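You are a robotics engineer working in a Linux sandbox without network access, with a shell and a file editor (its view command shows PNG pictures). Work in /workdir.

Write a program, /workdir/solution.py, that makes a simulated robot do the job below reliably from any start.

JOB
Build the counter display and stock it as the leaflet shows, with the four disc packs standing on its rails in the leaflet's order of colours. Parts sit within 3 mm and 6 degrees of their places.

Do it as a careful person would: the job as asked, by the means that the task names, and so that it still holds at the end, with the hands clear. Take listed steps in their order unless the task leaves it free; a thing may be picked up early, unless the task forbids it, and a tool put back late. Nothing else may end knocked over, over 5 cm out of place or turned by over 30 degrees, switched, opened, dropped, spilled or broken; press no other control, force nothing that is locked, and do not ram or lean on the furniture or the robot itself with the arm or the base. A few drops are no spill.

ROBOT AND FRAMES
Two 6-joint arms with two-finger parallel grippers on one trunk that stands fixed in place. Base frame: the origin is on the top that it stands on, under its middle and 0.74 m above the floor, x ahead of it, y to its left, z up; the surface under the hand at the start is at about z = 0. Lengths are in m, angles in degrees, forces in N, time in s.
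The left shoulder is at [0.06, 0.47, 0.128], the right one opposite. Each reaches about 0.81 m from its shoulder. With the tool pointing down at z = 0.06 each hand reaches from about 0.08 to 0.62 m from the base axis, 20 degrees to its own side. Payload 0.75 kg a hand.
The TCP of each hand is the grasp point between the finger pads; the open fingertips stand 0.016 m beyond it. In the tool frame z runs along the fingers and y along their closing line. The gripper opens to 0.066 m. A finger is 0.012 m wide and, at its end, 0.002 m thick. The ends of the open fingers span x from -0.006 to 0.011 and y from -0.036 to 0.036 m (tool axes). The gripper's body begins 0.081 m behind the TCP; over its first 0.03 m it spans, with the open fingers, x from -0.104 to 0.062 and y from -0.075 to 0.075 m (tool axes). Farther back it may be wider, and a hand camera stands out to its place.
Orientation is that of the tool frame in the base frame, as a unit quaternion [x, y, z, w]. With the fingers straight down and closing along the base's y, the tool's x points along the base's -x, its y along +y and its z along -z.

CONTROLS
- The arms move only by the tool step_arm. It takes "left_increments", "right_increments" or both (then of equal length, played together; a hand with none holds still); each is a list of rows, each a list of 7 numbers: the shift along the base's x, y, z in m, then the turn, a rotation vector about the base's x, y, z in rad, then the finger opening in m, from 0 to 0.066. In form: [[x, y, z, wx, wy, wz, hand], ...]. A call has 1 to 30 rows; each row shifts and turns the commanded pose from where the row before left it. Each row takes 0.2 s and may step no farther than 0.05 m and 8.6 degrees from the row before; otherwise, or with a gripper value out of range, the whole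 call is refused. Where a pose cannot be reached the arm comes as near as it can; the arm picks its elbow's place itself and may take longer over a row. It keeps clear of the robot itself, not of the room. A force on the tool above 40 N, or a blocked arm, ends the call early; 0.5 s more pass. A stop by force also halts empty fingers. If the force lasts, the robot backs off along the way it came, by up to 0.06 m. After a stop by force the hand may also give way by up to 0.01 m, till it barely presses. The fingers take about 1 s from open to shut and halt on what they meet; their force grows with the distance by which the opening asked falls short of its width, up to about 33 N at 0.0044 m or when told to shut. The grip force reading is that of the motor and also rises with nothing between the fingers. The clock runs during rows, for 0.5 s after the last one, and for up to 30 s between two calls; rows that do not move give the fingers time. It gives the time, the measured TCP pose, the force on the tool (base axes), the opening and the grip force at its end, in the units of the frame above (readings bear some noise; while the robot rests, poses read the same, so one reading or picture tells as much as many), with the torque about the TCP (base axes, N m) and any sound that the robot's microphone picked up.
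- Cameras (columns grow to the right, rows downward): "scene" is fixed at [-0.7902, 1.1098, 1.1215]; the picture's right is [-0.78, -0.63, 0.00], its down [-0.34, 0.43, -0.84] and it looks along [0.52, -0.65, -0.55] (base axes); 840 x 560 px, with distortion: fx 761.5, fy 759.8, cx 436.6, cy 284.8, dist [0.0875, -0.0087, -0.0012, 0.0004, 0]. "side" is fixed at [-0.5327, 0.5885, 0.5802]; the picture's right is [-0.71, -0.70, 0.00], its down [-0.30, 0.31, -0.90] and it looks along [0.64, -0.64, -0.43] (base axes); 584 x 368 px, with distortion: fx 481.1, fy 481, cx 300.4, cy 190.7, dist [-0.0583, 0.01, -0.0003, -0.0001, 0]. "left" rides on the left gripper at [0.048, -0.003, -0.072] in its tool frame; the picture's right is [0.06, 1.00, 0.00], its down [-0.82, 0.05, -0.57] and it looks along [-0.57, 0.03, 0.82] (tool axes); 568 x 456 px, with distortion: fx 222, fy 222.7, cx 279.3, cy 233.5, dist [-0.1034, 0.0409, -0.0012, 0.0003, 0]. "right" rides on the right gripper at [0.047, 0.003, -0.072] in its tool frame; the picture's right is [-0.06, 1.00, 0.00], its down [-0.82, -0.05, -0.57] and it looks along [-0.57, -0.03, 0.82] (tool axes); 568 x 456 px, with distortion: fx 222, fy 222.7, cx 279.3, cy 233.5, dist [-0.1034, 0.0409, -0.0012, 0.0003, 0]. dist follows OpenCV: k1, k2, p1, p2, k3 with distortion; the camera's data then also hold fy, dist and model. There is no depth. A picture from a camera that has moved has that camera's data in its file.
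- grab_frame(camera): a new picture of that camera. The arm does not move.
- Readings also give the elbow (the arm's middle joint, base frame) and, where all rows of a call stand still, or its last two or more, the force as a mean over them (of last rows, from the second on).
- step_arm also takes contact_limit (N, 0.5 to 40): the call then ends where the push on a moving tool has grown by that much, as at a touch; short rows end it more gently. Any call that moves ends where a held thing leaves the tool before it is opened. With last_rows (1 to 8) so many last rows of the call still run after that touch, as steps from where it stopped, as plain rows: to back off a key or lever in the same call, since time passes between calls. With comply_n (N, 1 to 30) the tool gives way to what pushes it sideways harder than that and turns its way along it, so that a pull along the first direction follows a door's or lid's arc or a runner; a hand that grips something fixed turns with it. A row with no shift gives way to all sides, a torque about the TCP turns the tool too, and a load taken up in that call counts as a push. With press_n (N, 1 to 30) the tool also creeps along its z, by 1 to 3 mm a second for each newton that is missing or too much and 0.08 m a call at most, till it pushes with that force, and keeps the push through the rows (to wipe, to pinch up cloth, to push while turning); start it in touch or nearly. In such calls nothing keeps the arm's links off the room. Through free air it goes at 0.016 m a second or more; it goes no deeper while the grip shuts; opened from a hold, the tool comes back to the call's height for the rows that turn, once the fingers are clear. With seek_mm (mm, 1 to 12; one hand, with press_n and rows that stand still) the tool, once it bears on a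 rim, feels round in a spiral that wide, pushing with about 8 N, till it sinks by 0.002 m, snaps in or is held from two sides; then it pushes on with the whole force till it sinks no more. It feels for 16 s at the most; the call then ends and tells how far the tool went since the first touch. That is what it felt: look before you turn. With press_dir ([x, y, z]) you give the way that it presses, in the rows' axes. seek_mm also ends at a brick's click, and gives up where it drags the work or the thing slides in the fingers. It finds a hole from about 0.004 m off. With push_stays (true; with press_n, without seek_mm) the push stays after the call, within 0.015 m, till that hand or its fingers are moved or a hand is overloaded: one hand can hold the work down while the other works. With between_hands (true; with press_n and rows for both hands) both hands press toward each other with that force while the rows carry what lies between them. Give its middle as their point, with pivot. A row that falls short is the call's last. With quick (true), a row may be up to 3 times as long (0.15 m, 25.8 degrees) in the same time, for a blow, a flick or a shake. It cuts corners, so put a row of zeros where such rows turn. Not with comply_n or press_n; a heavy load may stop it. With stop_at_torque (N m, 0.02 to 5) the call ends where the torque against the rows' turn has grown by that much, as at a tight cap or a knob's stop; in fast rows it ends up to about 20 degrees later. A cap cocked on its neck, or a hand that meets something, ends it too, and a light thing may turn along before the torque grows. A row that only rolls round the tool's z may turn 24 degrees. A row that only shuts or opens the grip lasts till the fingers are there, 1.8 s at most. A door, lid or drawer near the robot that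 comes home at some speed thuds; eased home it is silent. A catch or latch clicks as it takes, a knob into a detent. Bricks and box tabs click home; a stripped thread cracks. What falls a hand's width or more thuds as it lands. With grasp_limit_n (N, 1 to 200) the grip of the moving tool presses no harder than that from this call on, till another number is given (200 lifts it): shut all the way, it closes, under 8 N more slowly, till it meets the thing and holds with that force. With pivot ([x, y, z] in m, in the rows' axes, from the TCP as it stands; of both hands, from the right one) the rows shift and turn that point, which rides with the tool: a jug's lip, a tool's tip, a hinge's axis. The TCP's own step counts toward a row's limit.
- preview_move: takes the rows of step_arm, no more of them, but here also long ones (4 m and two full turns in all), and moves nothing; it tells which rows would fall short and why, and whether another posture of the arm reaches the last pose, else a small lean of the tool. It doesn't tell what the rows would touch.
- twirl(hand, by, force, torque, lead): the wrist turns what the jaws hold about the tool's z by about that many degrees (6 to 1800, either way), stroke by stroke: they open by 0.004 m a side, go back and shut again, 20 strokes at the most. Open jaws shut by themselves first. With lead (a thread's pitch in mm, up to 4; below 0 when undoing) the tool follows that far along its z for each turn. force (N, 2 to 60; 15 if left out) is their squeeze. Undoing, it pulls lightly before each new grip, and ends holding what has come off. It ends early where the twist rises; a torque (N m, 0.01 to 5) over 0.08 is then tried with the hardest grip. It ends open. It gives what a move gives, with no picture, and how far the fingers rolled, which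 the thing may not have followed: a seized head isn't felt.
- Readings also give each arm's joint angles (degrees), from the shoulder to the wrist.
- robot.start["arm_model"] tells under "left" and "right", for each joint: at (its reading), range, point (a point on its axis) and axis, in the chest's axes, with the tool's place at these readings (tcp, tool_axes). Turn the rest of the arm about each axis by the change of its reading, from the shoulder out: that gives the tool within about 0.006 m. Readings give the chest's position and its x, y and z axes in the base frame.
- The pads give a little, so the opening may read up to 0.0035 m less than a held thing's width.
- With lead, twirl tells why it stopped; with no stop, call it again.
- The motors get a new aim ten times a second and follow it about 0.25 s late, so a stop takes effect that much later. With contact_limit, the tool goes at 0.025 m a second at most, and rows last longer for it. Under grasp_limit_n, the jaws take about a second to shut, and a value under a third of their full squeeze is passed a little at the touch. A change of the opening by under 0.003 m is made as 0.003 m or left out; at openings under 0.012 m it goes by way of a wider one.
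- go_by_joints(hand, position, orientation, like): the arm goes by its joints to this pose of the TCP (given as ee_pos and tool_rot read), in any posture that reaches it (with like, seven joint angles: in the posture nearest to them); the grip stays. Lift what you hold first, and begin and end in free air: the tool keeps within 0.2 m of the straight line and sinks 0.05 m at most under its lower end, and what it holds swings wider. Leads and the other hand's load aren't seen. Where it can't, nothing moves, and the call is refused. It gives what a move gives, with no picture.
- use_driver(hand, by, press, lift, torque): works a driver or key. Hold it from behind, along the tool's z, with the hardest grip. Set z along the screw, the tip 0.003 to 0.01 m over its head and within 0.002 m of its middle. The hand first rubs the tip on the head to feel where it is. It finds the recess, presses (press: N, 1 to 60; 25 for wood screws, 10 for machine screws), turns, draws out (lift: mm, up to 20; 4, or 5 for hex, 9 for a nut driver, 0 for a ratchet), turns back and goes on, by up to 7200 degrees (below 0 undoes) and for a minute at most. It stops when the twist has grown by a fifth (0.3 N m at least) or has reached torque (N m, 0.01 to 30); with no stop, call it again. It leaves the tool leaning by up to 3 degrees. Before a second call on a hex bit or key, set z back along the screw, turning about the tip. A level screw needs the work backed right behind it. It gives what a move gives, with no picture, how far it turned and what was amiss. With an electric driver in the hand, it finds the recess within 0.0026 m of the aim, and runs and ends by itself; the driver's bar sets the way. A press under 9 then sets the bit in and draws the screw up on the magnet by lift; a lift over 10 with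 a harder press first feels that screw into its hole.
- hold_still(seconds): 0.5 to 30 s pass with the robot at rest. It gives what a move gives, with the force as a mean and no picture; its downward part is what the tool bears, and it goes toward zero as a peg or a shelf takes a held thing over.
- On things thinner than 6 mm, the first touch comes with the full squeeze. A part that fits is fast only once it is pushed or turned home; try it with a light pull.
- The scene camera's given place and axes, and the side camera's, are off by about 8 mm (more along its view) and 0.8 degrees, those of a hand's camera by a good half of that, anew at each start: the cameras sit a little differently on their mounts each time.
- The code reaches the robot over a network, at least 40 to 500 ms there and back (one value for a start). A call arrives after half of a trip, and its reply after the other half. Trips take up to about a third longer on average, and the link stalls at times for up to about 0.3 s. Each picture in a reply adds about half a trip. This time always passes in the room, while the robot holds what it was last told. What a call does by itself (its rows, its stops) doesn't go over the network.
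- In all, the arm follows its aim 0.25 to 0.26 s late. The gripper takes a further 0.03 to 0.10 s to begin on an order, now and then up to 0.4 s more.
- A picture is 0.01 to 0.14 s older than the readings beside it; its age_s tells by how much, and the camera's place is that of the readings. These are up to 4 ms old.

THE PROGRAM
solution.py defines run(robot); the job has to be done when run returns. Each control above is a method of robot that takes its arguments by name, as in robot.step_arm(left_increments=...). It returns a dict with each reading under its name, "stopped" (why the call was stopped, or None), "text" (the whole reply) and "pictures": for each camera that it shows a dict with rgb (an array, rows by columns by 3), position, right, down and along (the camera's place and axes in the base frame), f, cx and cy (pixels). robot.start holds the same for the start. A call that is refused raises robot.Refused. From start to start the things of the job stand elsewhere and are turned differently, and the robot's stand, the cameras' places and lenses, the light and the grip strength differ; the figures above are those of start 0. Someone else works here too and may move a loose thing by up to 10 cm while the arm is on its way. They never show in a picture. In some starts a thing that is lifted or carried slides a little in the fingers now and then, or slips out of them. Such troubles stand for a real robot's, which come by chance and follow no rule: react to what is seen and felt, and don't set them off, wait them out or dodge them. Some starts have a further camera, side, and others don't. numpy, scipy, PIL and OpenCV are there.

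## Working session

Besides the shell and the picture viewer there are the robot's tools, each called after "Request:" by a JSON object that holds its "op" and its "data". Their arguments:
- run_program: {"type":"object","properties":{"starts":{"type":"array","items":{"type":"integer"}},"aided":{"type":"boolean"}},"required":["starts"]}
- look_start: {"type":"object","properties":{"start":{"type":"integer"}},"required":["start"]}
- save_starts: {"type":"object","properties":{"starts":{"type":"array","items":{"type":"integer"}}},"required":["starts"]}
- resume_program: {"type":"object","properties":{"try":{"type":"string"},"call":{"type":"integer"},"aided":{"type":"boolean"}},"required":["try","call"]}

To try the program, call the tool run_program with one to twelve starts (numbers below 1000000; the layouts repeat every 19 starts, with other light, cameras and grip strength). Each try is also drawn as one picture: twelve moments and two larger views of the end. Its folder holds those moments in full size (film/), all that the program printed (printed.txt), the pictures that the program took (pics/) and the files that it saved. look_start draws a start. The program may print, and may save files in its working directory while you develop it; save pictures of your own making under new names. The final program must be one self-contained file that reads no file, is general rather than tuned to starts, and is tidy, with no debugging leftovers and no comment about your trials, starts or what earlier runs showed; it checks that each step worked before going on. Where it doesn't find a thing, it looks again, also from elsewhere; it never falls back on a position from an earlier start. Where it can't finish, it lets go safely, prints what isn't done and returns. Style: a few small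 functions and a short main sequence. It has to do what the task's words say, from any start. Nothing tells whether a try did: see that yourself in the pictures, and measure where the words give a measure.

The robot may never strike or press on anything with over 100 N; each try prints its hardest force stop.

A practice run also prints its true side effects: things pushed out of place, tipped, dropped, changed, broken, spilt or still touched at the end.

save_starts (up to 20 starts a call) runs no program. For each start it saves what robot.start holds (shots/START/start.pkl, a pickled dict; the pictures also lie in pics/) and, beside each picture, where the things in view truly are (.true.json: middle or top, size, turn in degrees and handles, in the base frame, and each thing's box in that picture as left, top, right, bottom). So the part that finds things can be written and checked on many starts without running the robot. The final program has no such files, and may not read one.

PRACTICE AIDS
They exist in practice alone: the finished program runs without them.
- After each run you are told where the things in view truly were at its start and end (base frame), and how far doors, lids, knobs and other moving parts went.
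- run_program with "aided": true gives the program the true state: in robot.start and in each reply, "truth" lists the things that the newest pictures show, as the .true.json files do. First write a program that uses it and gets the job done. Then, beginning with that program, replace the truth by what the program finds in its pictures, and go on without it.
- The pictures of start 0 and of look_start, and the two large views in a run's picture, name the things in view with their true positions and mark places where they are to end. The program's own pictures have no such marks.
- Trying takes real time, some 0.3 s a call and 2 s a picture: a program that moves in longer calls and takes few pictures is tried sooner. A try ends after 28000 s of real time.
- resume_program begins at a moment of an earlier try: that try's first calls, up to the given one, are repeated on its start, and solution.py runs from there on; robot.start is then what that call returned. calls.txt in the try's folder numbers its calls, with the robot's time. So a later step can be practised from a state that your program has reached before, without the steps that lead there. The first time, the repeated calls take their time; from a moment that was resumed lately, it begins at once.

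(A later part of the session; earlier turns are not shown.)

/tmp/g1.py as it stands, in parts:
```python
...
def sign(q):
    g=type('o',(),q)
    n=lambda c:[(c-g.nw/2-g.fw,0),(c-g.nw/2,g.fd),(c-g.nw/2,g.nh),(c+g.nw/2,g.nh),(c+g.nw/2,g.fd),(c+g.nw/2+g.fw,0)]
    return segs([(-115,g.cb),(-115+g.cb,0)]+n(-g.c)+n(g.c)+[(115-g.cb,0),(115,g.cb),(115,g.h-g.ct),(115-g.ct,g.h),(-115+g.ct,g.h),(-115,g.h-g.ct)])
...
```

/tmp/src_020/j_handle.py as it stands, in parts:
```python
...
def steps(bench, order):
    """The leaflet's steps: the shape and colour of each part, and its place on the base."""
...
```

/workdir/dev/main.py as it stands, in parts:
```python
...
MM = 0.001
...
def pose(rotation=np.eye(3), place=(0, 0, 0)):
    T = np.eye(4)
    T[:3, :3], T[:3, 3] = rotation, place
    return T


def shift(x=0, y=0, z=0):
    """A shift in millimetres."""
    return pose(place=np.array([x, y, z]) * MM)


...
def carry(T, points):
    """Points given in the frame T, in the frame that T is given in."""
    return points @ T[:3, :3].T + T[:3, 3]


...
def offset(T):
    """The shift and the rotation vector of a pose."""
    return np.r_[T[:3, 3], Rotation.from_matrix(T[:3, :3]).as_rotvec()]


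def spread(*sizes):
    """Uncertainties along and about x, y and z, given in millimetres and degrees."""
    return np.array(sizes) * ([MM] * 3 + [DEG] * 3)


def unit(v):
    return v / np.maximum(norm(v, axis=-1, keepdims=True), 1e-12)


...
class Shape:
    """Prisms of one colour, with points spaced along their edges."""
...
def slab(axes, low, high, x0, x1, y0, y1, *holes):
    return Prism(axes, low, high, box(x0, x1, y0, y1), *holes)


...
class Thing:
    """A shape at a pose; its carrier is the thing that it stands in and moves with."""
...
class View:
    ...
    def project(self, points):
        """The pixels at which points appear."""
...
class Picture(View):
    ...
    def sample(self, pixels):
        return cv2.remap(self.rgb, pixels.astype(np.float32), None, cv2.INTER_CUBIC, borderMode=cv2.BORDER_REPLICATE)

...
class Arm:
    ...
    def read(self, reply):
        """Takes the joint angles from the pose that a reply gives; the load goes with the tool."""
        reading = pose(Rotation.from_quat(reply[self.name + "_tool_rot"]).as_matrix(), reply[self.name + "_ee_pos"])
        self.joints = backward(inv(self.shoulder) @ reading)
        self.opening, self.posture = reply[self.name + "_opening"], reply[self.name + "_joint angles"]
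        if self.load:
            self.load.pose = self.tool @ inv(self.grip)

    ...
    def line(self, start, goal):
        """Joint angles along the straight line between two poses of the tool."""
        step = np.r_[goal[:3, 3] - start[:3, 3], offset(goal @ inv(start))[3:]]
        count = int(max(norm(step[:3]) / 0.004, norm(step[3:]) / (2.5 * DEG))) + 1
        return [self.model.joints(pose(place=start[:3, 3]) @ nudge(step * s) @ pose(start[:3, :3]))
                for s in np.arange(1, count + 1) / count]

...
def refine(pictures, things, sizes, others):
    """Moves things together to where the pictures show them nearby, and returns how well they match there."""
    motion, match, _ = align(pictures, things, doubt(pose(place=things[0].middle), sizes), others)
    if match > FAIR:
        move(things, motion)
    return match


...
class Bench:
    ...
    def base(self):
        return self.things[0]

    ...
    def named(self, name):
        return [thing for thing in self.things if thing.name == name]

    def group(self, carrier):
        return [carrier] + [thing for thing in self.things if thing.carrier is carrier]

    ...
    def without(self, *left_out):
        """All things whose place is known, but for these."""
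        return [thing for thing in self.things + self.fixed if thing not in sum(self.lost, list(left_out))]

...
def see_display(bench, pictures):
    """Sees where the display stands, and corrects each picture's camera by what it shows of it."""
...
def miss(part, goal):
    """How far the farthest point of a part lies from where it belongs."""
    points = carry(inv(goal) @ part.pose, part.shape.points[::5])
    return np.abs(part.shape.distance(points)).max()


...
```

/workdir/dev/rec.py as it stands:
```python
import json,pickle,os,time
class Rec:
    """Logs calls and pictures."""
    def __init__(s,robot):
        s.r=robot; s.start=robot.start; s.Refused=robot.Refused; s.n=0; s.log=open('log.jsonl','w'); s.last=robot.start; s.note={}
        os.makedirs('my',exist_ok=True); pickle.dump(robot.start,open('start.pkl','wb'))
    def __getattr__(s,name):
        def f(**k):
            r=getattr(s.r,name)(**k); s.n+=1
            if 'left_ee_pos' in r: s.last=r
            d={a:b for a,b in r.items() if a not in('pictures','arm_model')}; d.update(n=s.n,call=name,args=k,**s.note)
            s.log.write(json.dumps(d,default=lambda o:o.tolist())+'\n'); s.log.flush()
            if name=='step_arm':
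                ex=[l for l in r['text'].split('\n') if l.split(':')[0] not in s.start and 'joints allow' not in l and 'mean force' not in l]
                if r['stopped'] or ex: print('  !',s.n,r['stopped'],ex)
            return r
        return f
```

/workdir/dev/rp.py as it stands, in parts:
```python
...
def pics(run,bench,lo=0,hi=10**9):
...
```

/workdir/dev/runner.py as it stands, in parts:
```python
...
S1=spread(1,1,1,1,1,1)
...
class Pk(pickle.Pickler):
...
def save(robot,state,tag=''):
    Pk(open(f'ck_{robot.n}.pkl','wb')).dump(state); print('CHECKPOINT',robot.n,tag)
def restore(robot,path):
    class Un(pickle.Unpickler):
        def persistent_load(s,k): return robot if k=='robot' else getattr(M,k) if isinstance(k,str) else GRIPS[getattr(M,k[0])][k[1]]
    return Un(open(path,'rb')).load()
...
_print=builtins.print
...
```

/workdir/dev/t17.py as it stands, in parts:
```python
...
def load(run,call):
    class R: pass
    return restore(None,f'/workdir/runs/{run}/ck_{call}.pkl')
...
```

```bash
cd /workdir && cat dev/t34.py dev/t17.py dev/rp.py; cat dev/build.sh; grep -h "inspected tag" runs/03[1-9]*/debug.txt runs/040*/debug.txt | cut -c1-120 | head -70
```

```text
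from rp import *
from t17 import load
import sys
run,call=sys.argv[1],int(sys.argv[2]); n=int(sys.argv[3])
bench=load(run,call); P=pics(run,bench,0,call)[-n:]
tag=bench.named('tag')[0]; goal=bench.base.pose@bench.steps[9].place
g=Thing('tag',TAG,goal); rows=[[],[],[]]
for p in P:
    u=p.project(g.middle[None])[0]; s=5; h=32
    def crop(t):
        M_=np.array([[s,0,-s*(u[0]-h)],[0,s,-s*(u[1]-h)]]); im=cv2.warpAffine(p.rgb,M_,(2*h*s,2*h*s),flags=cv2.INTER_CUBIC).clip(0,255)
        im=(255*(im/im.max())**0.8).astype(np.uint8).copy()
        if t:
            for q in p.project(p.outline([t],bench.without(tag))[0]): cv2.circle(im,tuple((s*(q-u+h)).astype(int).tolist()),1,(255,0,0),-1)
        return im
    for r,t in zip(rows,(None,g,tag)): r.append(crop(t))
Image.fromarray(np.vstack([np.hstack(r) for r in rows])).save('/workdir/v/a.png')
from runner import *
import builtins
def load(run,call):
    class R: pass
    return restore(None,f'/workdir/runs/{run}/ck_{call}.pkl')
if __name__=='__main__':
    bench,order,i=load('020_start50',159)
    for arm in bench.arms: print(arm.name,arm.joints.round(),arm.tool[:3,3].round(3),arm.opening)
    arm=bench.arms[1]; things=bench.around(arm)
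    for t in things:
        print(t.name,round(arm.clearance(arm.joints,arm.opening,[t]),3),round(arm.clearance(arm.home,arm.opening,[t]),3),end='; ')
    for s in np.linspace(0,1,21):
        q=arm.joints+(arm.home-arm.joints)*s
        print(s.round(2),arm.model.tool(q)[:3,3].round(3),sorted([(round(arm.clearance(q,arm.opening,[t]),3),t.name) for t in things])[:2])
"""Offline: rebuilds the pictures of a run."""
import json,glob,pickle
from runner import *
from PIL import Image
class R:
    def __init__(s,start): s.start=start
def bench_of(run): return Bench(R(pickle.load(open(f'/workdir/runs/{run}/start.pkl','rb'))))
def pics(run,bench,lo=0,hi=10**9):
    L=[json.loads(l) for l in open(f'/workdir/runs/{run}/log.jsonl')]
    fs=sorted((f for f in glob.glob(f'/workdir/runs/{run}/pics/*.png') if not f.split('/')[-1].startswith('000')),key=lambda f:int(f.split('/')[-1].split('_')[0]))
    G=[d for d in L if d['call']=='grab_frame']; fs=fs[len(fs)-len(G):]; out=[]; last=None; k=0
    for d in L:
        if 'left_ee_pos' in d: last=d
        if d['call']=='grab_frame':
            f=fs[k]; k+=1
            if lo<=d['n']<=hi:
                arm=bench.arms[d['args']['camera']=='right']; arm.read(last)
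                p=Picture(arm,arm.joints,arm.opening,np.array(Image.open(f).convert('RGB'))); p.n=d['n']; out.append(p)
    return out
def calibrated(run):
    bench=bench_of(run); P=pics(run,bench); first=P[:14]
    for arm in bench.arms: arm.tone=table_tone([p for p in first if p.arm is arm])
    bench.base.pose=propose(vote(first),[bench.base],[shift(z=22)],FLAT)[0][0]
    calibrate(bench.arms,bench.base,first)
    for p in P: p.place()
    return bench,P
#!/bin/sh
# dev/main.py keeps the lines marked #D; dev/clean.py is the program without them.
cat /workdir/src/[a-z]_*.py > /workdir/dev/main.py
grep -v '#D$' /workdir/dev/main.py > /workdir/dev/clean.py
   inspected tag 0.69 [-0.9  1.5 -0.5  2.4  1.1 -0.7] 2.2
   inspected tag 0.8 [0.6 0.1 0.2 0.8 0.4 0.4] 0.8
   inspected tag 0.85 [-0.6 -0.5  0.1  0.  -0.2 -0.1] 0.8
   inspected tag 0.81 [-0.3 -0.5  0.5  1.2 -0.5 -0.7] 1.4
   inspected tag 0.75 [ 0.4 -0.4  0.4  1.7 -0.5 -0.3] 1.3
   inspected tag 0.63 [ 0.6 -0.3  0.4  0.2 -0.7 -0.5] 0.8
   inspected tag 0.77 [ 0.3 -0.3  0.1  1.  -0.6 -0.4] 0.9
   inspected tag 0.72 [ 0.  -0.2  0.   0.8  0.3  0. ] 0.5
   inspected tag 0.71 [-0.5  0.   0.5  1.8  0.5  0.5] 1.1
   inspected tag 0.76 [ 0.  -1.4 -2.2 -2.9 -2.7 -4.5] 3.2
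   inspected tag 0.82 [ 0.1 -0.5  0.   0.3  0.1 -0.1] 0.6
   inspected tag 0.63 [-0.4 -0.3  0.7  2.2  0.4  0.6] 1.7
   inspected tag 0.68 [ 0.1  0.   0.3  1.2 -0.6 -0.5] 0.8
   inspected tag 0.81 [-0.2 -0.5  0.6  0.9 -0.  -0. ] 1.0
   inspected tag 0.75 [ 0.8  2.  -1.9  2.  -0.3 -0.3] 3.1
   inspected tag 0.7 [ 0.4  0.9 -0.1  3.  -0.8 -0.2] 1.7
   inspected tag 0.78 [-1.   0.4 -0.8  0.2 -2.3 -3.4] 2.5
   inspected tag 0.76 [ 2.2  2.2 -3.1 -0.5  0.7  1.6] 4.6
   inspected tag 0.69 [ 0.4  1.6 -2.1  3.4 -1.4 -0.4] 3.2
   inspected tag 0.73 [-0.8 -0.  -0.1  0.9  0.1  0.1] 0.8
   inspected tag 0.72 [-0.4 -0.3  0.   0.6  1.   1. ] 1.0
   inspected tag 0.7 [-0.  -0.2  0.3  0.5  0.8  0.3] 0.7
   inspected tag 0.83 [-0.4 -0.2 -0.2  0.7 -0.  -0.3] 0.5
   inspected tag 0.66 [ 1.6  0.7 -3.9 -2.5  1.7  2.7] 5.0
   inspected tag 0.56 [ 1.1  0.2 -3.3 -2.   1.5  2.9] 4.2
   inspected tag 0.62 [-0.4 -0.4  0.1  0.1 -0.   0.2] 0.6
   inspected tag 0.78 [ 0.4 -0.1  0.1  1.1  0.  -0.4] 0.7
   inspected tag 0.81 [ 0.6 -0.4  0.3  1.  -0.1 -0.1] 1.0
   inspected tag 0.65 [-0.7  1.3 -1.2  3.4  1.6 -0.2] 2.4
   inspected tag 0.8 [-0.2 -0.5  0.4  1.   0.2  0. ] 1.0
   inspected tag 0.85 [ 0.3 -2.  -2.4 -3.1  2.   3.8] 3.7
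   inspected tag 0.73 [ 1.1 -1.  -2.9 -3.1  1.6  2.7] 3.7
   inspected tag 0.71 [ 1.2 -1.  -2.8 -2.6  1.5  2.2] 3.6
   inspected tag 0.79 [ 0.6 -0.6 -0.1 -0.3 -0.3 -0.3] 1.0
   inspected tag 0.75 [-0.5 -0.5  0.3  1.1  0.2  0. ] 1.1
   inspected tag 0.69 [-0.8 -0.2 -0.2  0.1  0.3  0.8] 0.9
   inspected tag 0.65 [-0.1  3.5  1.7 11.2 -0.1 -0. ] 6.4
   inspected tag 0.6 [-0.8  4.4  1.  12.3  1.6  0.7] 7.6
   inspected tag 0.57 [-0.4  4.2  0.2 10.7  1.1  0.3] 7.0
   inspected tag 0.71 [ 0.3 -0.1  0.7  2.6 -1.4 -1.1] 1.9
   inspected tag 0.73 [0.2 0.2 0.4 1.6 1.  0.9] 1.0
   inspected tag 0.75 [-0.6  0.4 -2.   1.1  0.1 -0.2] 2.1
   inspected tag 0.58 [ 0.3  1.   0.1  4.2 -0.1  0.3] 2.1
   inspected tag 0.79 [-0.6 -0.6 -0.1 -0.6  0.5  0.5] 1.0
   inspected tag 0.67 [-0.2 -2.  -0.3 -3.6  0.   0. ] 2.9
   inspected tag 0.71 [-0.1 -0.7  0.6  0.9 -0.5 -0.3] 1.4
   inspected tag 0.66 [-1.7  0.1 -0.2  1.2 -1.9 -2.6] 2.5
   inspected tag 0.61 [-0.8  1.8 -0.3  4.7  2.3  1.5] 3.1
   inspected tag 0.56 [-0.9  3.4 -0.   8.6  2.8  1.5] 5.7
   inspected tag 0.55 [-0.8  4.  -0.  10.   1.6  0.7] 6.6
   inspected tag 0.57 [-1.3  4.4 -0.7  9.2  2.2  1.2] 6.8
   inspected tag 0.51 [-1.5  5.2  0.2 12.4  2.7  1.4] 8.5
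   inspected tag 0.52 [-1.2  5.7  0.4 13.9  2.5  1. ] 9.3
   inspected tag 0.59 [-0.4  1.2 -0.5  3.4  2.3  0.3] 2.2
   inspected tag 0.69 [-0.   0.2 -0.1  1.8  0.6  0.6] 0.8
   inspected tag 0.56 [-0.   0.1  0.6  1.2 -0.9 -0.1] 0.9
```

```bash
cd /workdir && ls runs | tail -50 | tr '\n' ' '; cat > dev/t35.py <<'EOF'
"""Collects the inspections of the tag (all their pictures) for offline tests."""
from rp import *
from t17 import load
import re,sys
data=[]
for run in sorted(os.listdir('/workdir/runs')):
    if run[:3] not in ('031','032','033','038','039','040') or not os.path.exists(f'/workdir/runs/{run}/debug.txt'): continue
    lines=open(f'/workdir/runs/{run}/debug.txt').read().split('\n')
    for i,l in enumerate(lines):
        m=re.match(r'CHECKPOINT (\d+) fit 9',l)
        if m and 'inspected tag' in lines[i-1]:
            n=0
            while 'inspected tag' in lines[i-1-2*n]: n+=1
            data.append((run,int(m.group(1)),n))
print(len(data),data)
json.dump(data,open('/workdir/dev/tag_insp.json','w'))
EOF
cd dev && python3 t35.py
```

```text
031_start59 031_start60 031_start61 031_start62 031_start63 032_start64 032_start65 032_start66 032_start67 032_start68 032_start69 032_start70 033_start71 033_start72 033_start73 033_start74 033_start75 033_start76 033_start83 034_start76 035_start76 036_start77 036_start78 036_start79 036_start80 037_start84 037_start85 037_start86 037_start87 037_start88 037_start89 038_start90 038_start91 038_start92 038_start93 038_start94 038_start95 038_start96 038_start97 039_start100 039_start101 039_start57 039_start98 039_start99 040_start102 040_start103 040_start104 040_start105 040_start106 040_start99 39 [('031_start58', 491, 1), ('031_start59', 460, 1), ('031_start60', 449, 1), ('031_start61', 479, 1), ('031_start62',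 477, 1), ('031_start63', 510, 1), ('032_start64', 887, 1), ('032_start65', 533, 1), ('032_start66', 478, 1), ('032_start67', 542, 1), ('032_start67', 611, 1), ('032_start68', 449, 1), ('032_start69', 446, 1), ('032_start70', 457, 1), ('033_start71', 499, 2), ('033_start72', 495, 1), ('033_start73', 482, 3), ('033_start74', 468, 1), ('033_start75', 457, 1), ('033_start83', 520, 1), ('038_start90', 488, 1), ('038_start91', 459, 1), ('038_start92', 479, 3), ('038_start92', 541, 1), ('038_start93', 485, 1), ('038_start94', 470, 1), ('038_start95', 457, 3), ('038_start95', 535, 1), ('038_start96', 476, 1), ('038_start97', 460, 1), ('039_start57', 445, 1), ('039_start98', 588, 1), ('039_start99', 1108, 2), ('040_start103', 569, 1), ('040_start104', 712, 3), ('040_start104', 794, 3), ('040_start104', 910, 1), ('040_start105', 748, 1), ('040_start106', 581, 1)]
```

```bash
cd /workdir/dev && cat > t36.py <<'EOF'
from rp import *
from t17 import load
import sys
data=json.load(open('/workdir/dev/tag_insp.json')); ON[0]=False
if not os.path.exists('/tmp/tag_insp.pkl'):
    out=[]
    for run,call,n in data:
        try: bench=load(run,call)
        except Exception as e: print(run,'no load',repr(e)[:80]); continue
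        P=pics(run,bench,0,call)[-2*n:]
        out.append((run,call,bench,P))
    Pk(open('/tmp/tag_insp.pkl','wb')).dump(out)
D=restore(None,'/tmp/tag_insp.pkl')
print(len(D),sum(len(d[3]) for d in D)//2)
EOF
python3 t36.py; grep -n -B14 -A3 "inspected tag" ../runs/038_start92/debug.txt | cut -c1-150 | head -60
```

```text
39 51
167-   inspected sign 0.93 [-0.4  0.3 -0.2  0.  -0.2 -0.1] 0.7
168-CHECKPOINT 434 fit 8
169-tag   0.39 left 0.92 grip 0 left 0.42 grip 0  9 16
170-   pick rack 0.72 [-2.2  0.4  0.1  0.2 -0.1  0.4]
171-   pick tag 0.79 [-1.3  0.6  0.1  0.7  0.2  0.6]
172-      shut [2.7 0.1 1.2 0.1 0.1 0.2] 0.0028
173-      display 0.74 [-0.2 -0.2  0.1  0.1  0.  -0. ] 0.74 [-0.3 -0.  -0.1] 0.77 [-0.   0.4  0.1]
174-      grip 1 0.75 [-0.7 -0.  -4.3  0.1  0.7 -0.3]
175-      down [-1.  -3.  -1.2 -9.9 11.9  1.2]
176-      drag [  0.9   0.4  -2.7 -10.1  11.3   1.3]
177-      yaw [ 0.9  0.6 -2.8 -9.7 11.2  1.2]
178-      deeper [ 1.3  0.9 -2.6  0.3  7.8 -0.2]
179-      deeper [ 0.2  0.4 -6.4 -0.1  6.1 -0.4]
180-      display 0.62 [ 0.3 -0.4 -0.1  0.1 -0.1  0.1] 0.67 [ 0.4 -0.  -0.1] 0.68 [-0.3  0.5  0. ]
181:   inspected tag 0.85 [ 0.3 -2.  -2.4 -3.1  2.   3.8] 3.7
182-      display 0.66 [ 0.1  0.3 -0.1  0.1 -0.  -0.2] 0.66 [-0.1 -0.1  0. ] 0.69 [-0.1 -0.  -0. ] 0.78 [-0.1  0.6 -0.2] 0.61 [ 0.4 -0.1  0.3]
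183:   inspected tag 0.73 [ 1.1 -1.  -2.9 -3.1  1.6  2.7] 3.7
184-      display 0.66 [ 0.1 -0.  -0.1  0.   0.  -0. ] 0.66 [-0.1  0.   0.1] 0.69 [-0.1  0.   0.1] 0.78 [-0.1  0.1  0.1] 0.62 [-0.1  0.   0.2] 0.71 [-
185:   inspected tag 0.71 [ 1.2 -1.  -2.8 -2.6  1.5  2.2] 3.6
186-CHECKPOINT 479 fit 9
187-tag   0.06 right 0.26 grip 37 left 1.00 grip 63 HANDOVER 4 16
188-   pick tag 0.78 [-1.1  4.6 -0.3  0.3 -0.4  1.1]
--
191-      grip 1 0.81 [-0.4 -4.  -1.9 -1.   0.  -0.7]
192-      shut [-1.5 -0.5  1.  -0.1 -0.1 -0.1] 0.0148
193-CHECKPOINT 504 fit 9
194-tag   0.18 left 1.00 grip 63 right 0.77 grip 5 HANDOVER 1 16
195-      grip 1 0.78 [-0.2 -1.  -0.9  1.1 -0.  -0.1]
196-      shut [ 0.3  1.   1.1  0.1  0.1 -0.1] 0.0028
197-      display 0.67 [ 2.6 -2.3  0.1  0.  -0.   1.2] 0.72 [ 0.2  0.9 -0.2] 0.61 [ 0.3 -0.   0. ]
198-      grip 8 0.65 [ 0.6 -0.4 -2.5 -0.2  0.2  0.1]
199-      down [ -1.3  -3.1  -1.3 -10.1  11.9   1.3]
200-      drag [  0.6   0.8  -3.  -10.3  11.9   0.1]
201-      yaw [  0.6   0.7  -3.4 -10.2  11.8   0.3]
202-      deeper [ 1.5  2.3 -5.1  0.1  7.6 -0.4]
203-      deeper [ 1.1  2.1 -7.6  0.2  5.9 -0.3]
204-      display 0.69 [ 0.3 -0.8  0.1  0.   0.   0.3] 0.72 [0.2 0.2 0.1] 0.70 [-0.1 -0.2 -0. ]
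205:   inspected tag 0.79 [ 0.6 -0.6 -0.1 -0.3 -0.3 -0.3] 1.0
206-CHECKPOINT 541 fit 9
207-      display 0.7 [ 0.3  1.   0.2  0.1 -0.   0.1] 0.77 [-0.3 -0.1 -0.5] 0.79 [0.2 0.  0. ]
208-   inspected pack 0.89 [-2.   0.3 -0.5  0.5  0.1  0.1] 2.1
```

```bash
cd /workdir/dev && python3 t34.py 038_start92 479 6
```

```text
(no output)
```

View /workdir/v/a.png

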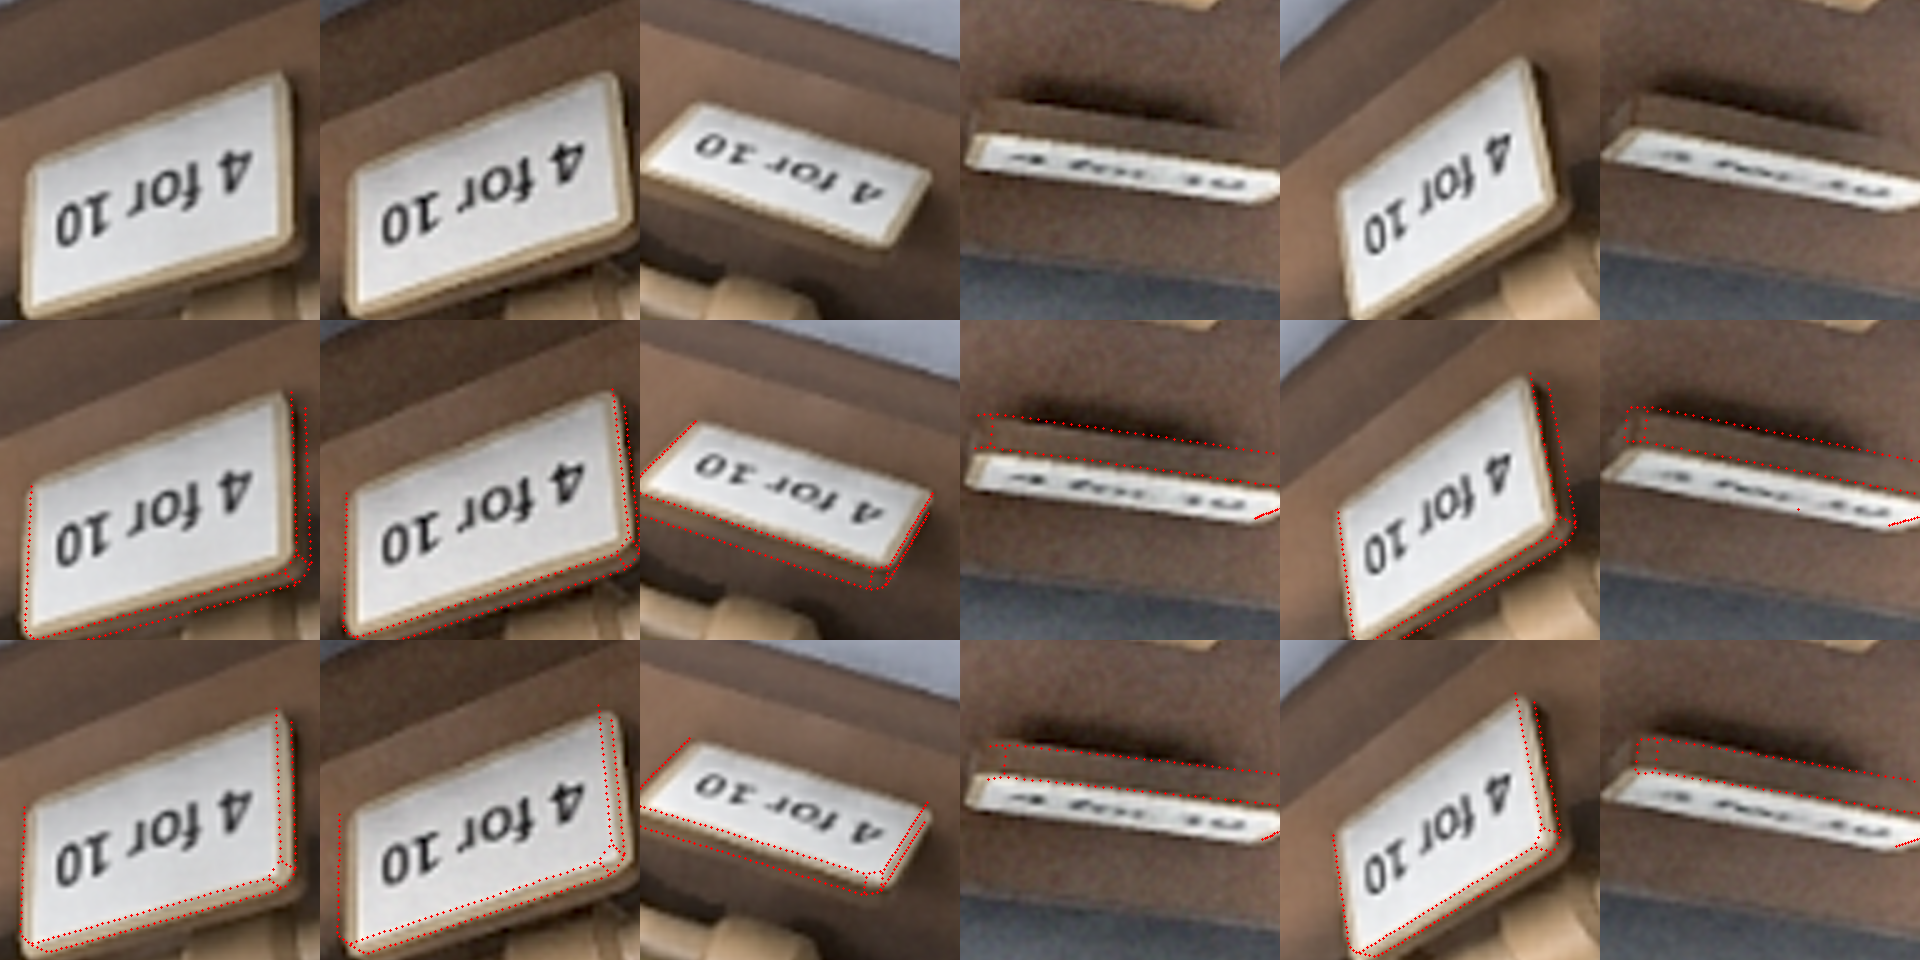

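```bash
cd /workdir/dev && cat > t37.py <<'EOF'
from rp import *
ON[0]=False
D=restore(None,'/tmp/tag_insp.pkl'); tiles=[]; builtins.print=lambda *a,**k: None
from runner import _print
s=8; X,Z=np.meshgrid(np.arange(-28,28,1/s),np.arange(32,-6,-1/s)); acc=[]
for run,call,bench,P in D:
    goal=bench.base.pose@bench.steps[9].place
    for p in P:
        eye=carry(inv(goal),p.camera[:3,3]); f=unit(eye-[0,0,0.013])[1]
        if abs(f)<0.55: continue
        see_display(bench,[p]); goal=bench.base.pose@bench.steps[9].place
        pts=carry(goal,np.stack([X,np.sign(f)*2+0*X,Z],-1)*MM)
        im=p.sample(p.project(pts)).clip(0,255); acc.append((abs(f)/norm(eye),im))
acc.sort(key=lambda a:-a[0]); _print(len(acc))
ims=[a[1] for a in acc[:11]]+[np.mean([a[1] for a in acc],0)]
for im in ims:
    for x in (-22,22): cv2.line(im,(int((x+28)*s),0),(int((x+28)*s),20),(255,0,0))
    for z in (0,26): cv2.line(im,(0,int((32-z)*s)),(20,int((32-z)*s)),(255,0,0))
Image.fromarray(np.vstack([np.hstack(ims[i:i+4]) for i in (0,4,8)]).astype(np.uint8)).save('/workdir/v/a.png')
R=[]
for _,im in acc:
    b=im[:,:,2]; row=b[int(9*s):int(13*s)].mean(0); col=np.r_[b[:,int(9.5*s):int(11*s)].mean(1)]
    g=np.gradient(cv2.GaussianBlur(row[None],(0,0),2)[0]); h=np.gradient(cv2.GaussianBlur(col[None],(0,0),2)[0])
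    R.append([X[0,g[:12*s].argmax()],X[0,-12*s:][g[-12*s:].argmin()],Z[h[:12*s].argmax(),0],Z[-12*s:,0][h[-12*s:].argmin()]])
R=np.array(R); _print(np.median(R,0),R.std(0),np.median(R[:,1]-R[:,0]),np.median(R[:,2]-R[:,3]))
EOF
python3 t37.py
```

```text
(no output)
```

View /workdir/v/a.png

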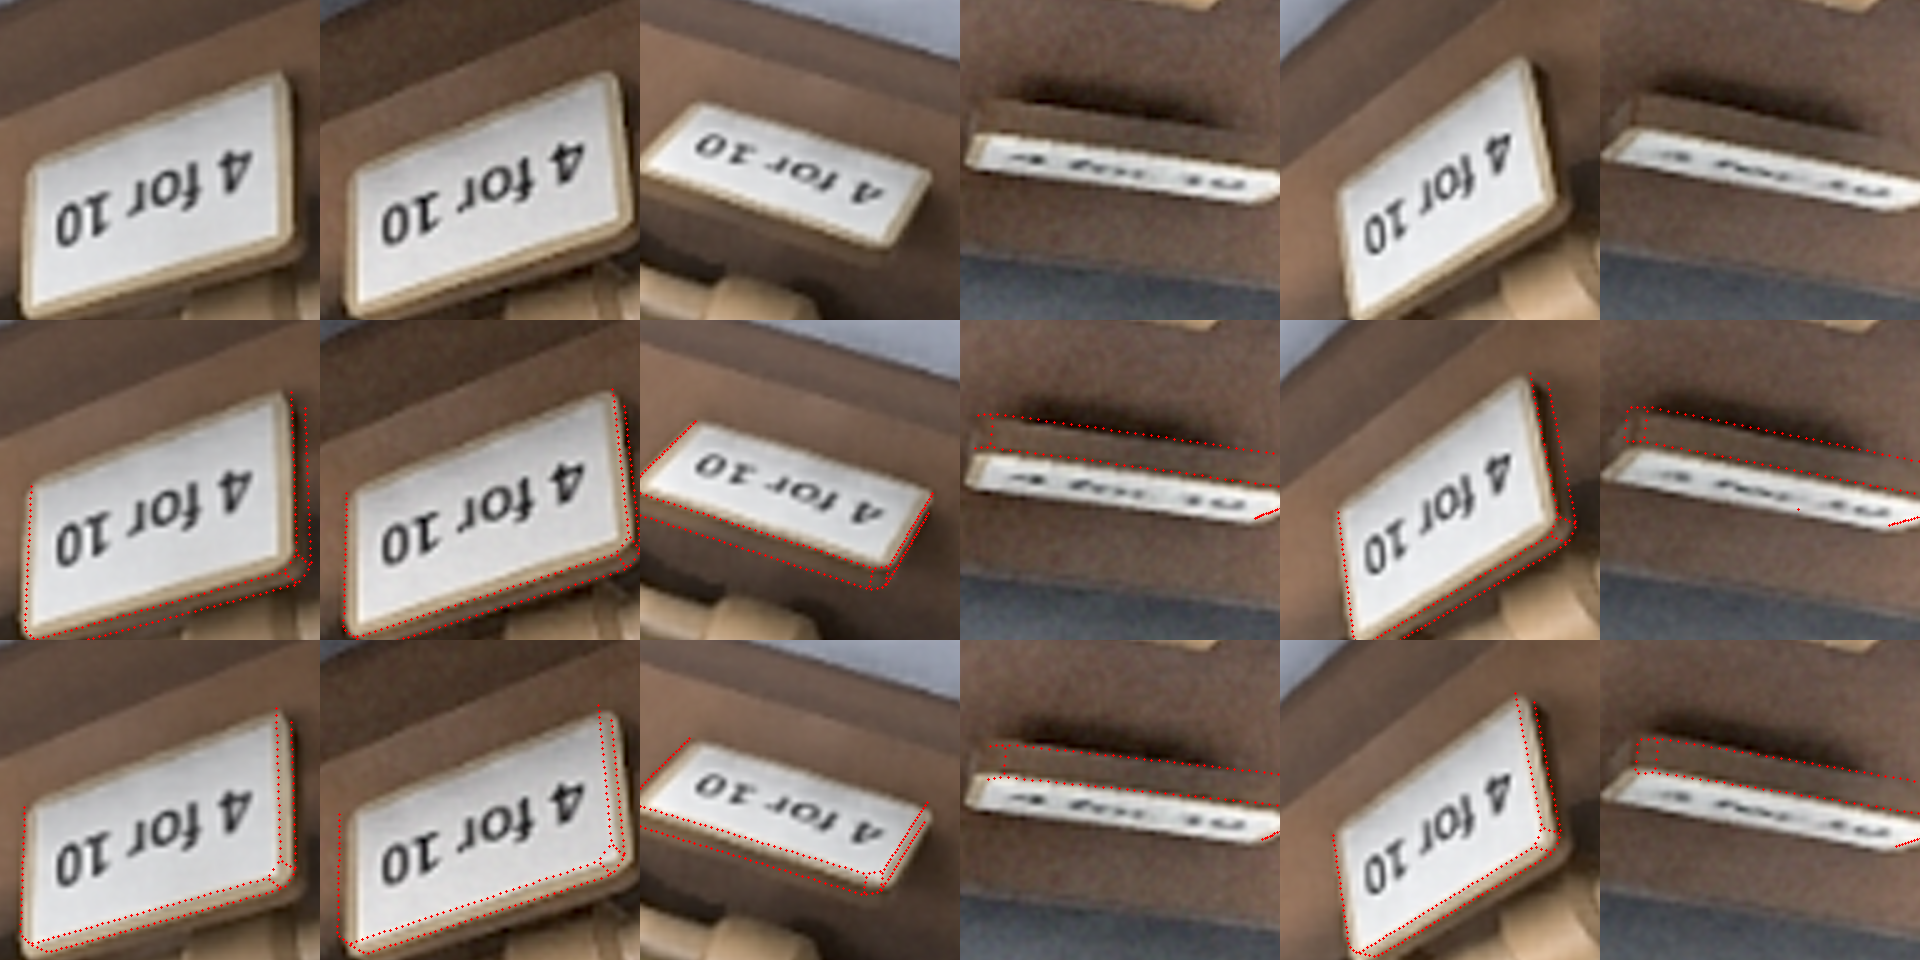

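```bash
cd /workdir/dev && ls -la t37.py ../v/a.png; python3 t37.py; echo rc $?; ls -la ../v/a.png; ls -la /tmp/tag_insp.pkl; free -m
```

```text
-rw-r--r-- 1 agent agent 1518540 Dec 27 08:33 ../v/a.png
-rw-r--r-- 1 agent agent    1479 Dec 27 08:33 t37.py
rc 1
-rw-r--r-- 1 agent agent 1518540 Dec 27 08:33 ../v/a.png
-rw-r--r-- 1 agent agent 317493230 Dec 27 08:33 /tmp/tag_insp.pkl
               total        used        free      shared  buff/cache   available
Mem:            3984         431        2205          13        1607        3553
Swap:              0           0           0
```

```bash
cd /workdir/dev && sed -i 's/builtins.print=lambda/M.print=lambda/' t37.py && python3 t37.py 2>&1 | tail
```

```text
Traceback (most recent call last):
  File "/workdir/dev/t37.py", line 11, in <module>
    see_display(bench,[p]); goal=bench.base.pose@bench.steps[9].place
    ~~~~~~~~~~~^^^^^^^^^^^
  File "/workdir/dev/main.py", line 1413, in see_display
    raise Missing(bench.base)
main.Missing: the base is not where it was
```

```bash
cd /workdir/dev && sed -i 's/see_display(bench,\[p\]); goal=.*$/pass/; s/^    goal=bench.base.pose@bench.steps\[9\].place/    see_display(bench,P); goal=bench.base.pose@bench.steps[9].place/' t37.py && python3 t37.py 2>&1 | tail
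```

```text
67
[-21.625  21.125  23.75    0.25 ] [0.87646863 1.08505769 1.9096915  0.83054874] 42.625 23.875
```

View /workdir/v/a.png

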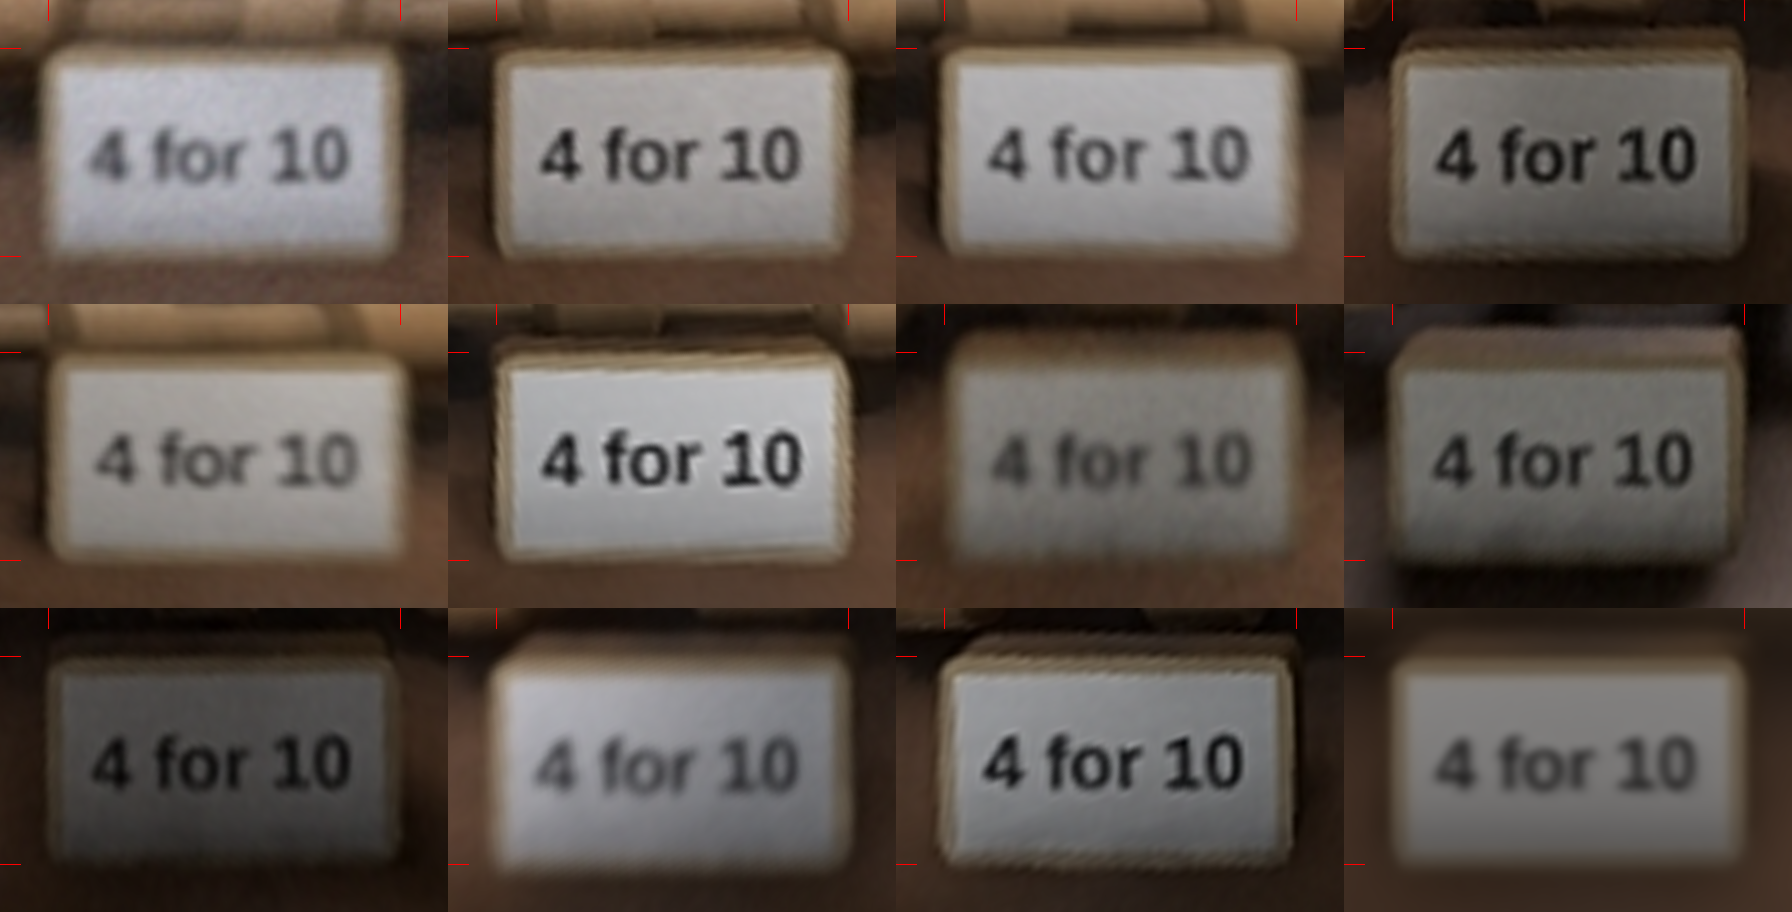

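```bash
cd /workdir/dev && cat > t38.py <<'EOF'
from rp import *
ON[0]=False
D=restore(None,'/tmp/tag_insp.pkl'); M.print=lambda *a,**k: None
body=TAG.prisms[0]
V={'plain':TAG,'label':Shape('beech',body,slab("xzy",-2.1,2.1,-20,20,2,24),step=1),'label.3':Shape('beech',body,slab("xzy",-2.1,2.1,-20.3,20.3,1.7,24.3),step=1)}
R={k:[] for k in V}
for run,call,bench,P in D:
    for i in range(0,len(P),2):
        p=P[i:i+2]; see_display(bench,p); goal=bench.base.pose@bench.steps[9].place; tag=bench.named('tag')[0]
        for k,s in V.items():
            row=[]
            for dz in (0,4,8):
                t=Thing('tag',s,goal@shift(z=-dz)); m=refine(p,[t],spread(2,2,3,2,2,2),[Thing(o.name,o.shape,shift(z=-dz)@o.pose) if o is bench.base else o for o in bench.without(tag)])
                row+=[m,miss(Thing('t',TAG,t.pose),goal@shift(z=-dz))/MM]
                if dz==0: e=offset(inv(goal)@t.pose)/S1
            R[k].append(row+list(e))
for k,r in R.items():
    r=np.array(r); print(k,'match',np.percentile(r[:,0],[0,10,50]).round(2),'miss',np.percentile(r[:,1],[50,90,100]).round(1),'false neg',((r[:,1]>2.7)|(r[:,0]<FAIR)).sum(),'false pos 4/8',((r[:,3]<2.7)&(r[:,2]>FAIR)).sum(),((r[:,5]<2.7)&(r[:,4]>FAIR)).sum(),'mean',r[:,6:].mean(0).round(1),'sd',r[:,6:].std(0).round(1))
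EOF
time python3 t38.py
```

```text
plain match [0.55 0.58 0.71] miss [1.4 4.7 6.3] false neg 12 false pos 4/8 5 0 mean [-0.2  0.4 -0.2  1.3  0.2 -0. ] sd [0.9 1.3 1.2 2.4 1.  1.2]
label match [0.55 0.6  0.71] miss [1.3 2.1 2.9] false neg 2 false pos 4/8 3 0 mean [ 0.1 -0.9  0.1 -1.4 -0.1  0. ] sd [0.4 0.4 0.6 0.9 0.4 0.4]
label.3 match [0.57 0.62 0.72] miss [1.1 1.7 2.7] false neg 1 false pos 4/8 3 0 mean [ 0.1 -0.7 -0.  -0.9 -0.2  0. ] sd [0.4 0.5 0.5 0.8 0.4 0.4]
real	0m56.195s
user	0m55.956s
sys	0m0.201s
```

```bash
cd /workdir/dev && python3 - <<'EOF'
s=open('t38.py').read()
a=s.index("V={"); b=s.index("\nR=")
s=s[:a]+"V={f'{t} {g}':Shape('beech',body,slab('xzy',-t,t,-20-g,20+g,2-g,24+g),step=1) for t,g in ((2.4,0),(2.4,0.3),(2.6,0.2),(2.2,0.5))}"+s[b:]
open('t38.py','w').write(s)
EOF
time python3 t38.py; grep -h -A1 "pick tag" ../runs/03[1-9]*/debug.txt | grep -v "^--" | head -0; grep -h -A3 "pick tag" ../runs/03[1-9]*/debug.txt | grep "grip " | cut -c1-80
```

```text
2.4 0 match [0.56 0.6  0.71] miss [1.1 1.8 2.5] false neg 0 false pos 4/8 3 0 mean [ 0.  -0.7  0.1 -1.  -0.2  0.1] sd [0.4 0.4 0.6 0.9 0.4 0.4]
2.4 0.3 match [0.57 0.62 0.71] miss [0.9 1.5 3.4] false neg 1 false pos 4/8 3 0 mean [ 0.1 -0.5 -0.  -0.5 -0.2  0. ] sd [0.4 0.5 0.6 0.8 0.4 0.4]
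2.6 0.2 match [0.52 0.62 0.71] miss [0.9 1.6 4.2] false neg 1 false pos 4/8 3 0 mean [ 0.1 -0.4  0.  -0.4 -0.2  0. ] sd [0.4 0.5 0.7 0.9 0.4 0.4]
2.2 0.5 match [0.57 0.62 0.71] miss [1.  1.5 2.8] false neg 1 false pos 4/8 2 0 mean [ 0.1 -0.5 -0.1 -0.4 -0.2  0. ] sd [0.4 0.5 0.6 0.9 0.4 0.5]
      grip 8 0.67 [ 1.5  0.3  0.8 -0.5 -0.5 -0.6]
      grip 1 0.72 [-1.6  0.4 -0.6  0.2 -0.3 -0.8]
      grip 8 0.68 [-2.1  0.5 -0.8 -0.4  0.6 -0.7]
      grip 1 0.79 [-0.6  0.2 -1.4 -0.9  0.1  0.4]
      grip 8 0.66 [-2.2  0.8 -0.8  0.1 -1.7 -0.2]
      grip 1 0.7 [ 0.  -0.8 -0.8 -1.   0.6 -0.1]
      grip 1 0.69 [ 0.9  1.1 -1.1 -0.3  0.2 -0.2]
      grip 8 0.67 [-0.7  0.3 -0.9 -0.5 -0.9  0.2]
      grip 8 0.67 [ 1.5  1.2 -0.5 -0.1 -0.5  0.8]
      grip 1 0.77 [-0.4 -0.2 -6.1 -0.5  0.6  0.4]
      grip 8 0.66 [ 0.  -0.2  2.2 -2.3  1.9 -0.2]
      grip 1 0.72 [-0.5  0.2 -1.3 -2.   0.7  0.3]
      grip 8 0.66 [ 1.   0.2 -1.1  0.2 -0.2  0.2]
      grip 1 0.69 [-2.2  0.9 -1.5  1.   2.7 -0. ]
      grip 1 0.77 [-0.3  0.4 -0.7  0.1  0.3 -0.1]
      grip 1 0.77 [-0.2 -0.  -1.   0.2 -1.3  0.3]
      grip 1 0.73 [ 0.7 -0.   0.9 -0.7 -0.4  0.3]
      grip 8 0.66 [ 0.8  0.  -0.3 -1.  -0.2 -1. ]
      grip 1 0.74 [ 0.1  0.  -0.7  0.4  1.2  0.2]
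      grip 1 0.73 [ 0.5  0.2 -6.1 -0.7 -1.7 -0.7]
      grip 1 0.74 [-0.9  0.6 -0.7 -0.5  0.  -1.2]
      grip 1 0.75 [-2.8  0.9 -0.3 -2.1  0.3 -1. ]
      grip 1 0.84 [ 0.   0.1 -0.8 -3.1  1.2 -1.7]
      grip 1 0.71 [-0.4  0.4 -1.1  0.3  1.  -0.5]
      grip 1 0.69 [-1.5  0.8 -0.8  0.5 -1.  -0. ]
      grip 1 0.75 [-0.7 -0.  -4.3  0.1  0.7 -0.3]
      grip 1 0.81 [-0.4 -4.  -1.9 -1.   0.  -0.7]
      grip 8 0.66 [-1.6  0.5 -0.2 -0.1  0.2  0.4]
      grip 1 0.71 [-0.8 -0.4 -0.8  0.1 -0.  -0.4]
      grip 8 0.66 [-1.   0.3 -0.3 -0.4  0.3 -0.3]
      grip 3 0.68 [ -0.1  -0.4  -1.4 -12.3  -0.7   0.1]
      grip 8 0.65 [-0.   1.  -5.7  0.5  0.  -0.9]
      grip 8 0.62 [ 0.5  0.3 -0.2 -1.5 -1.3  0.1]
      grip 8 0.65 [-0.6  0.4 -1.9 -0.7 -1.5 -0.7]
      grip 8 0.67 [-0.9  0.5 -0.6 -1.   0.1  0.1]
      grip 1 0.73 [-1.1  0.2 -1.5  0.1 -1.2  1.2]
real	1m13.057s
user	1m12.142s
sys	0m0.207s
```

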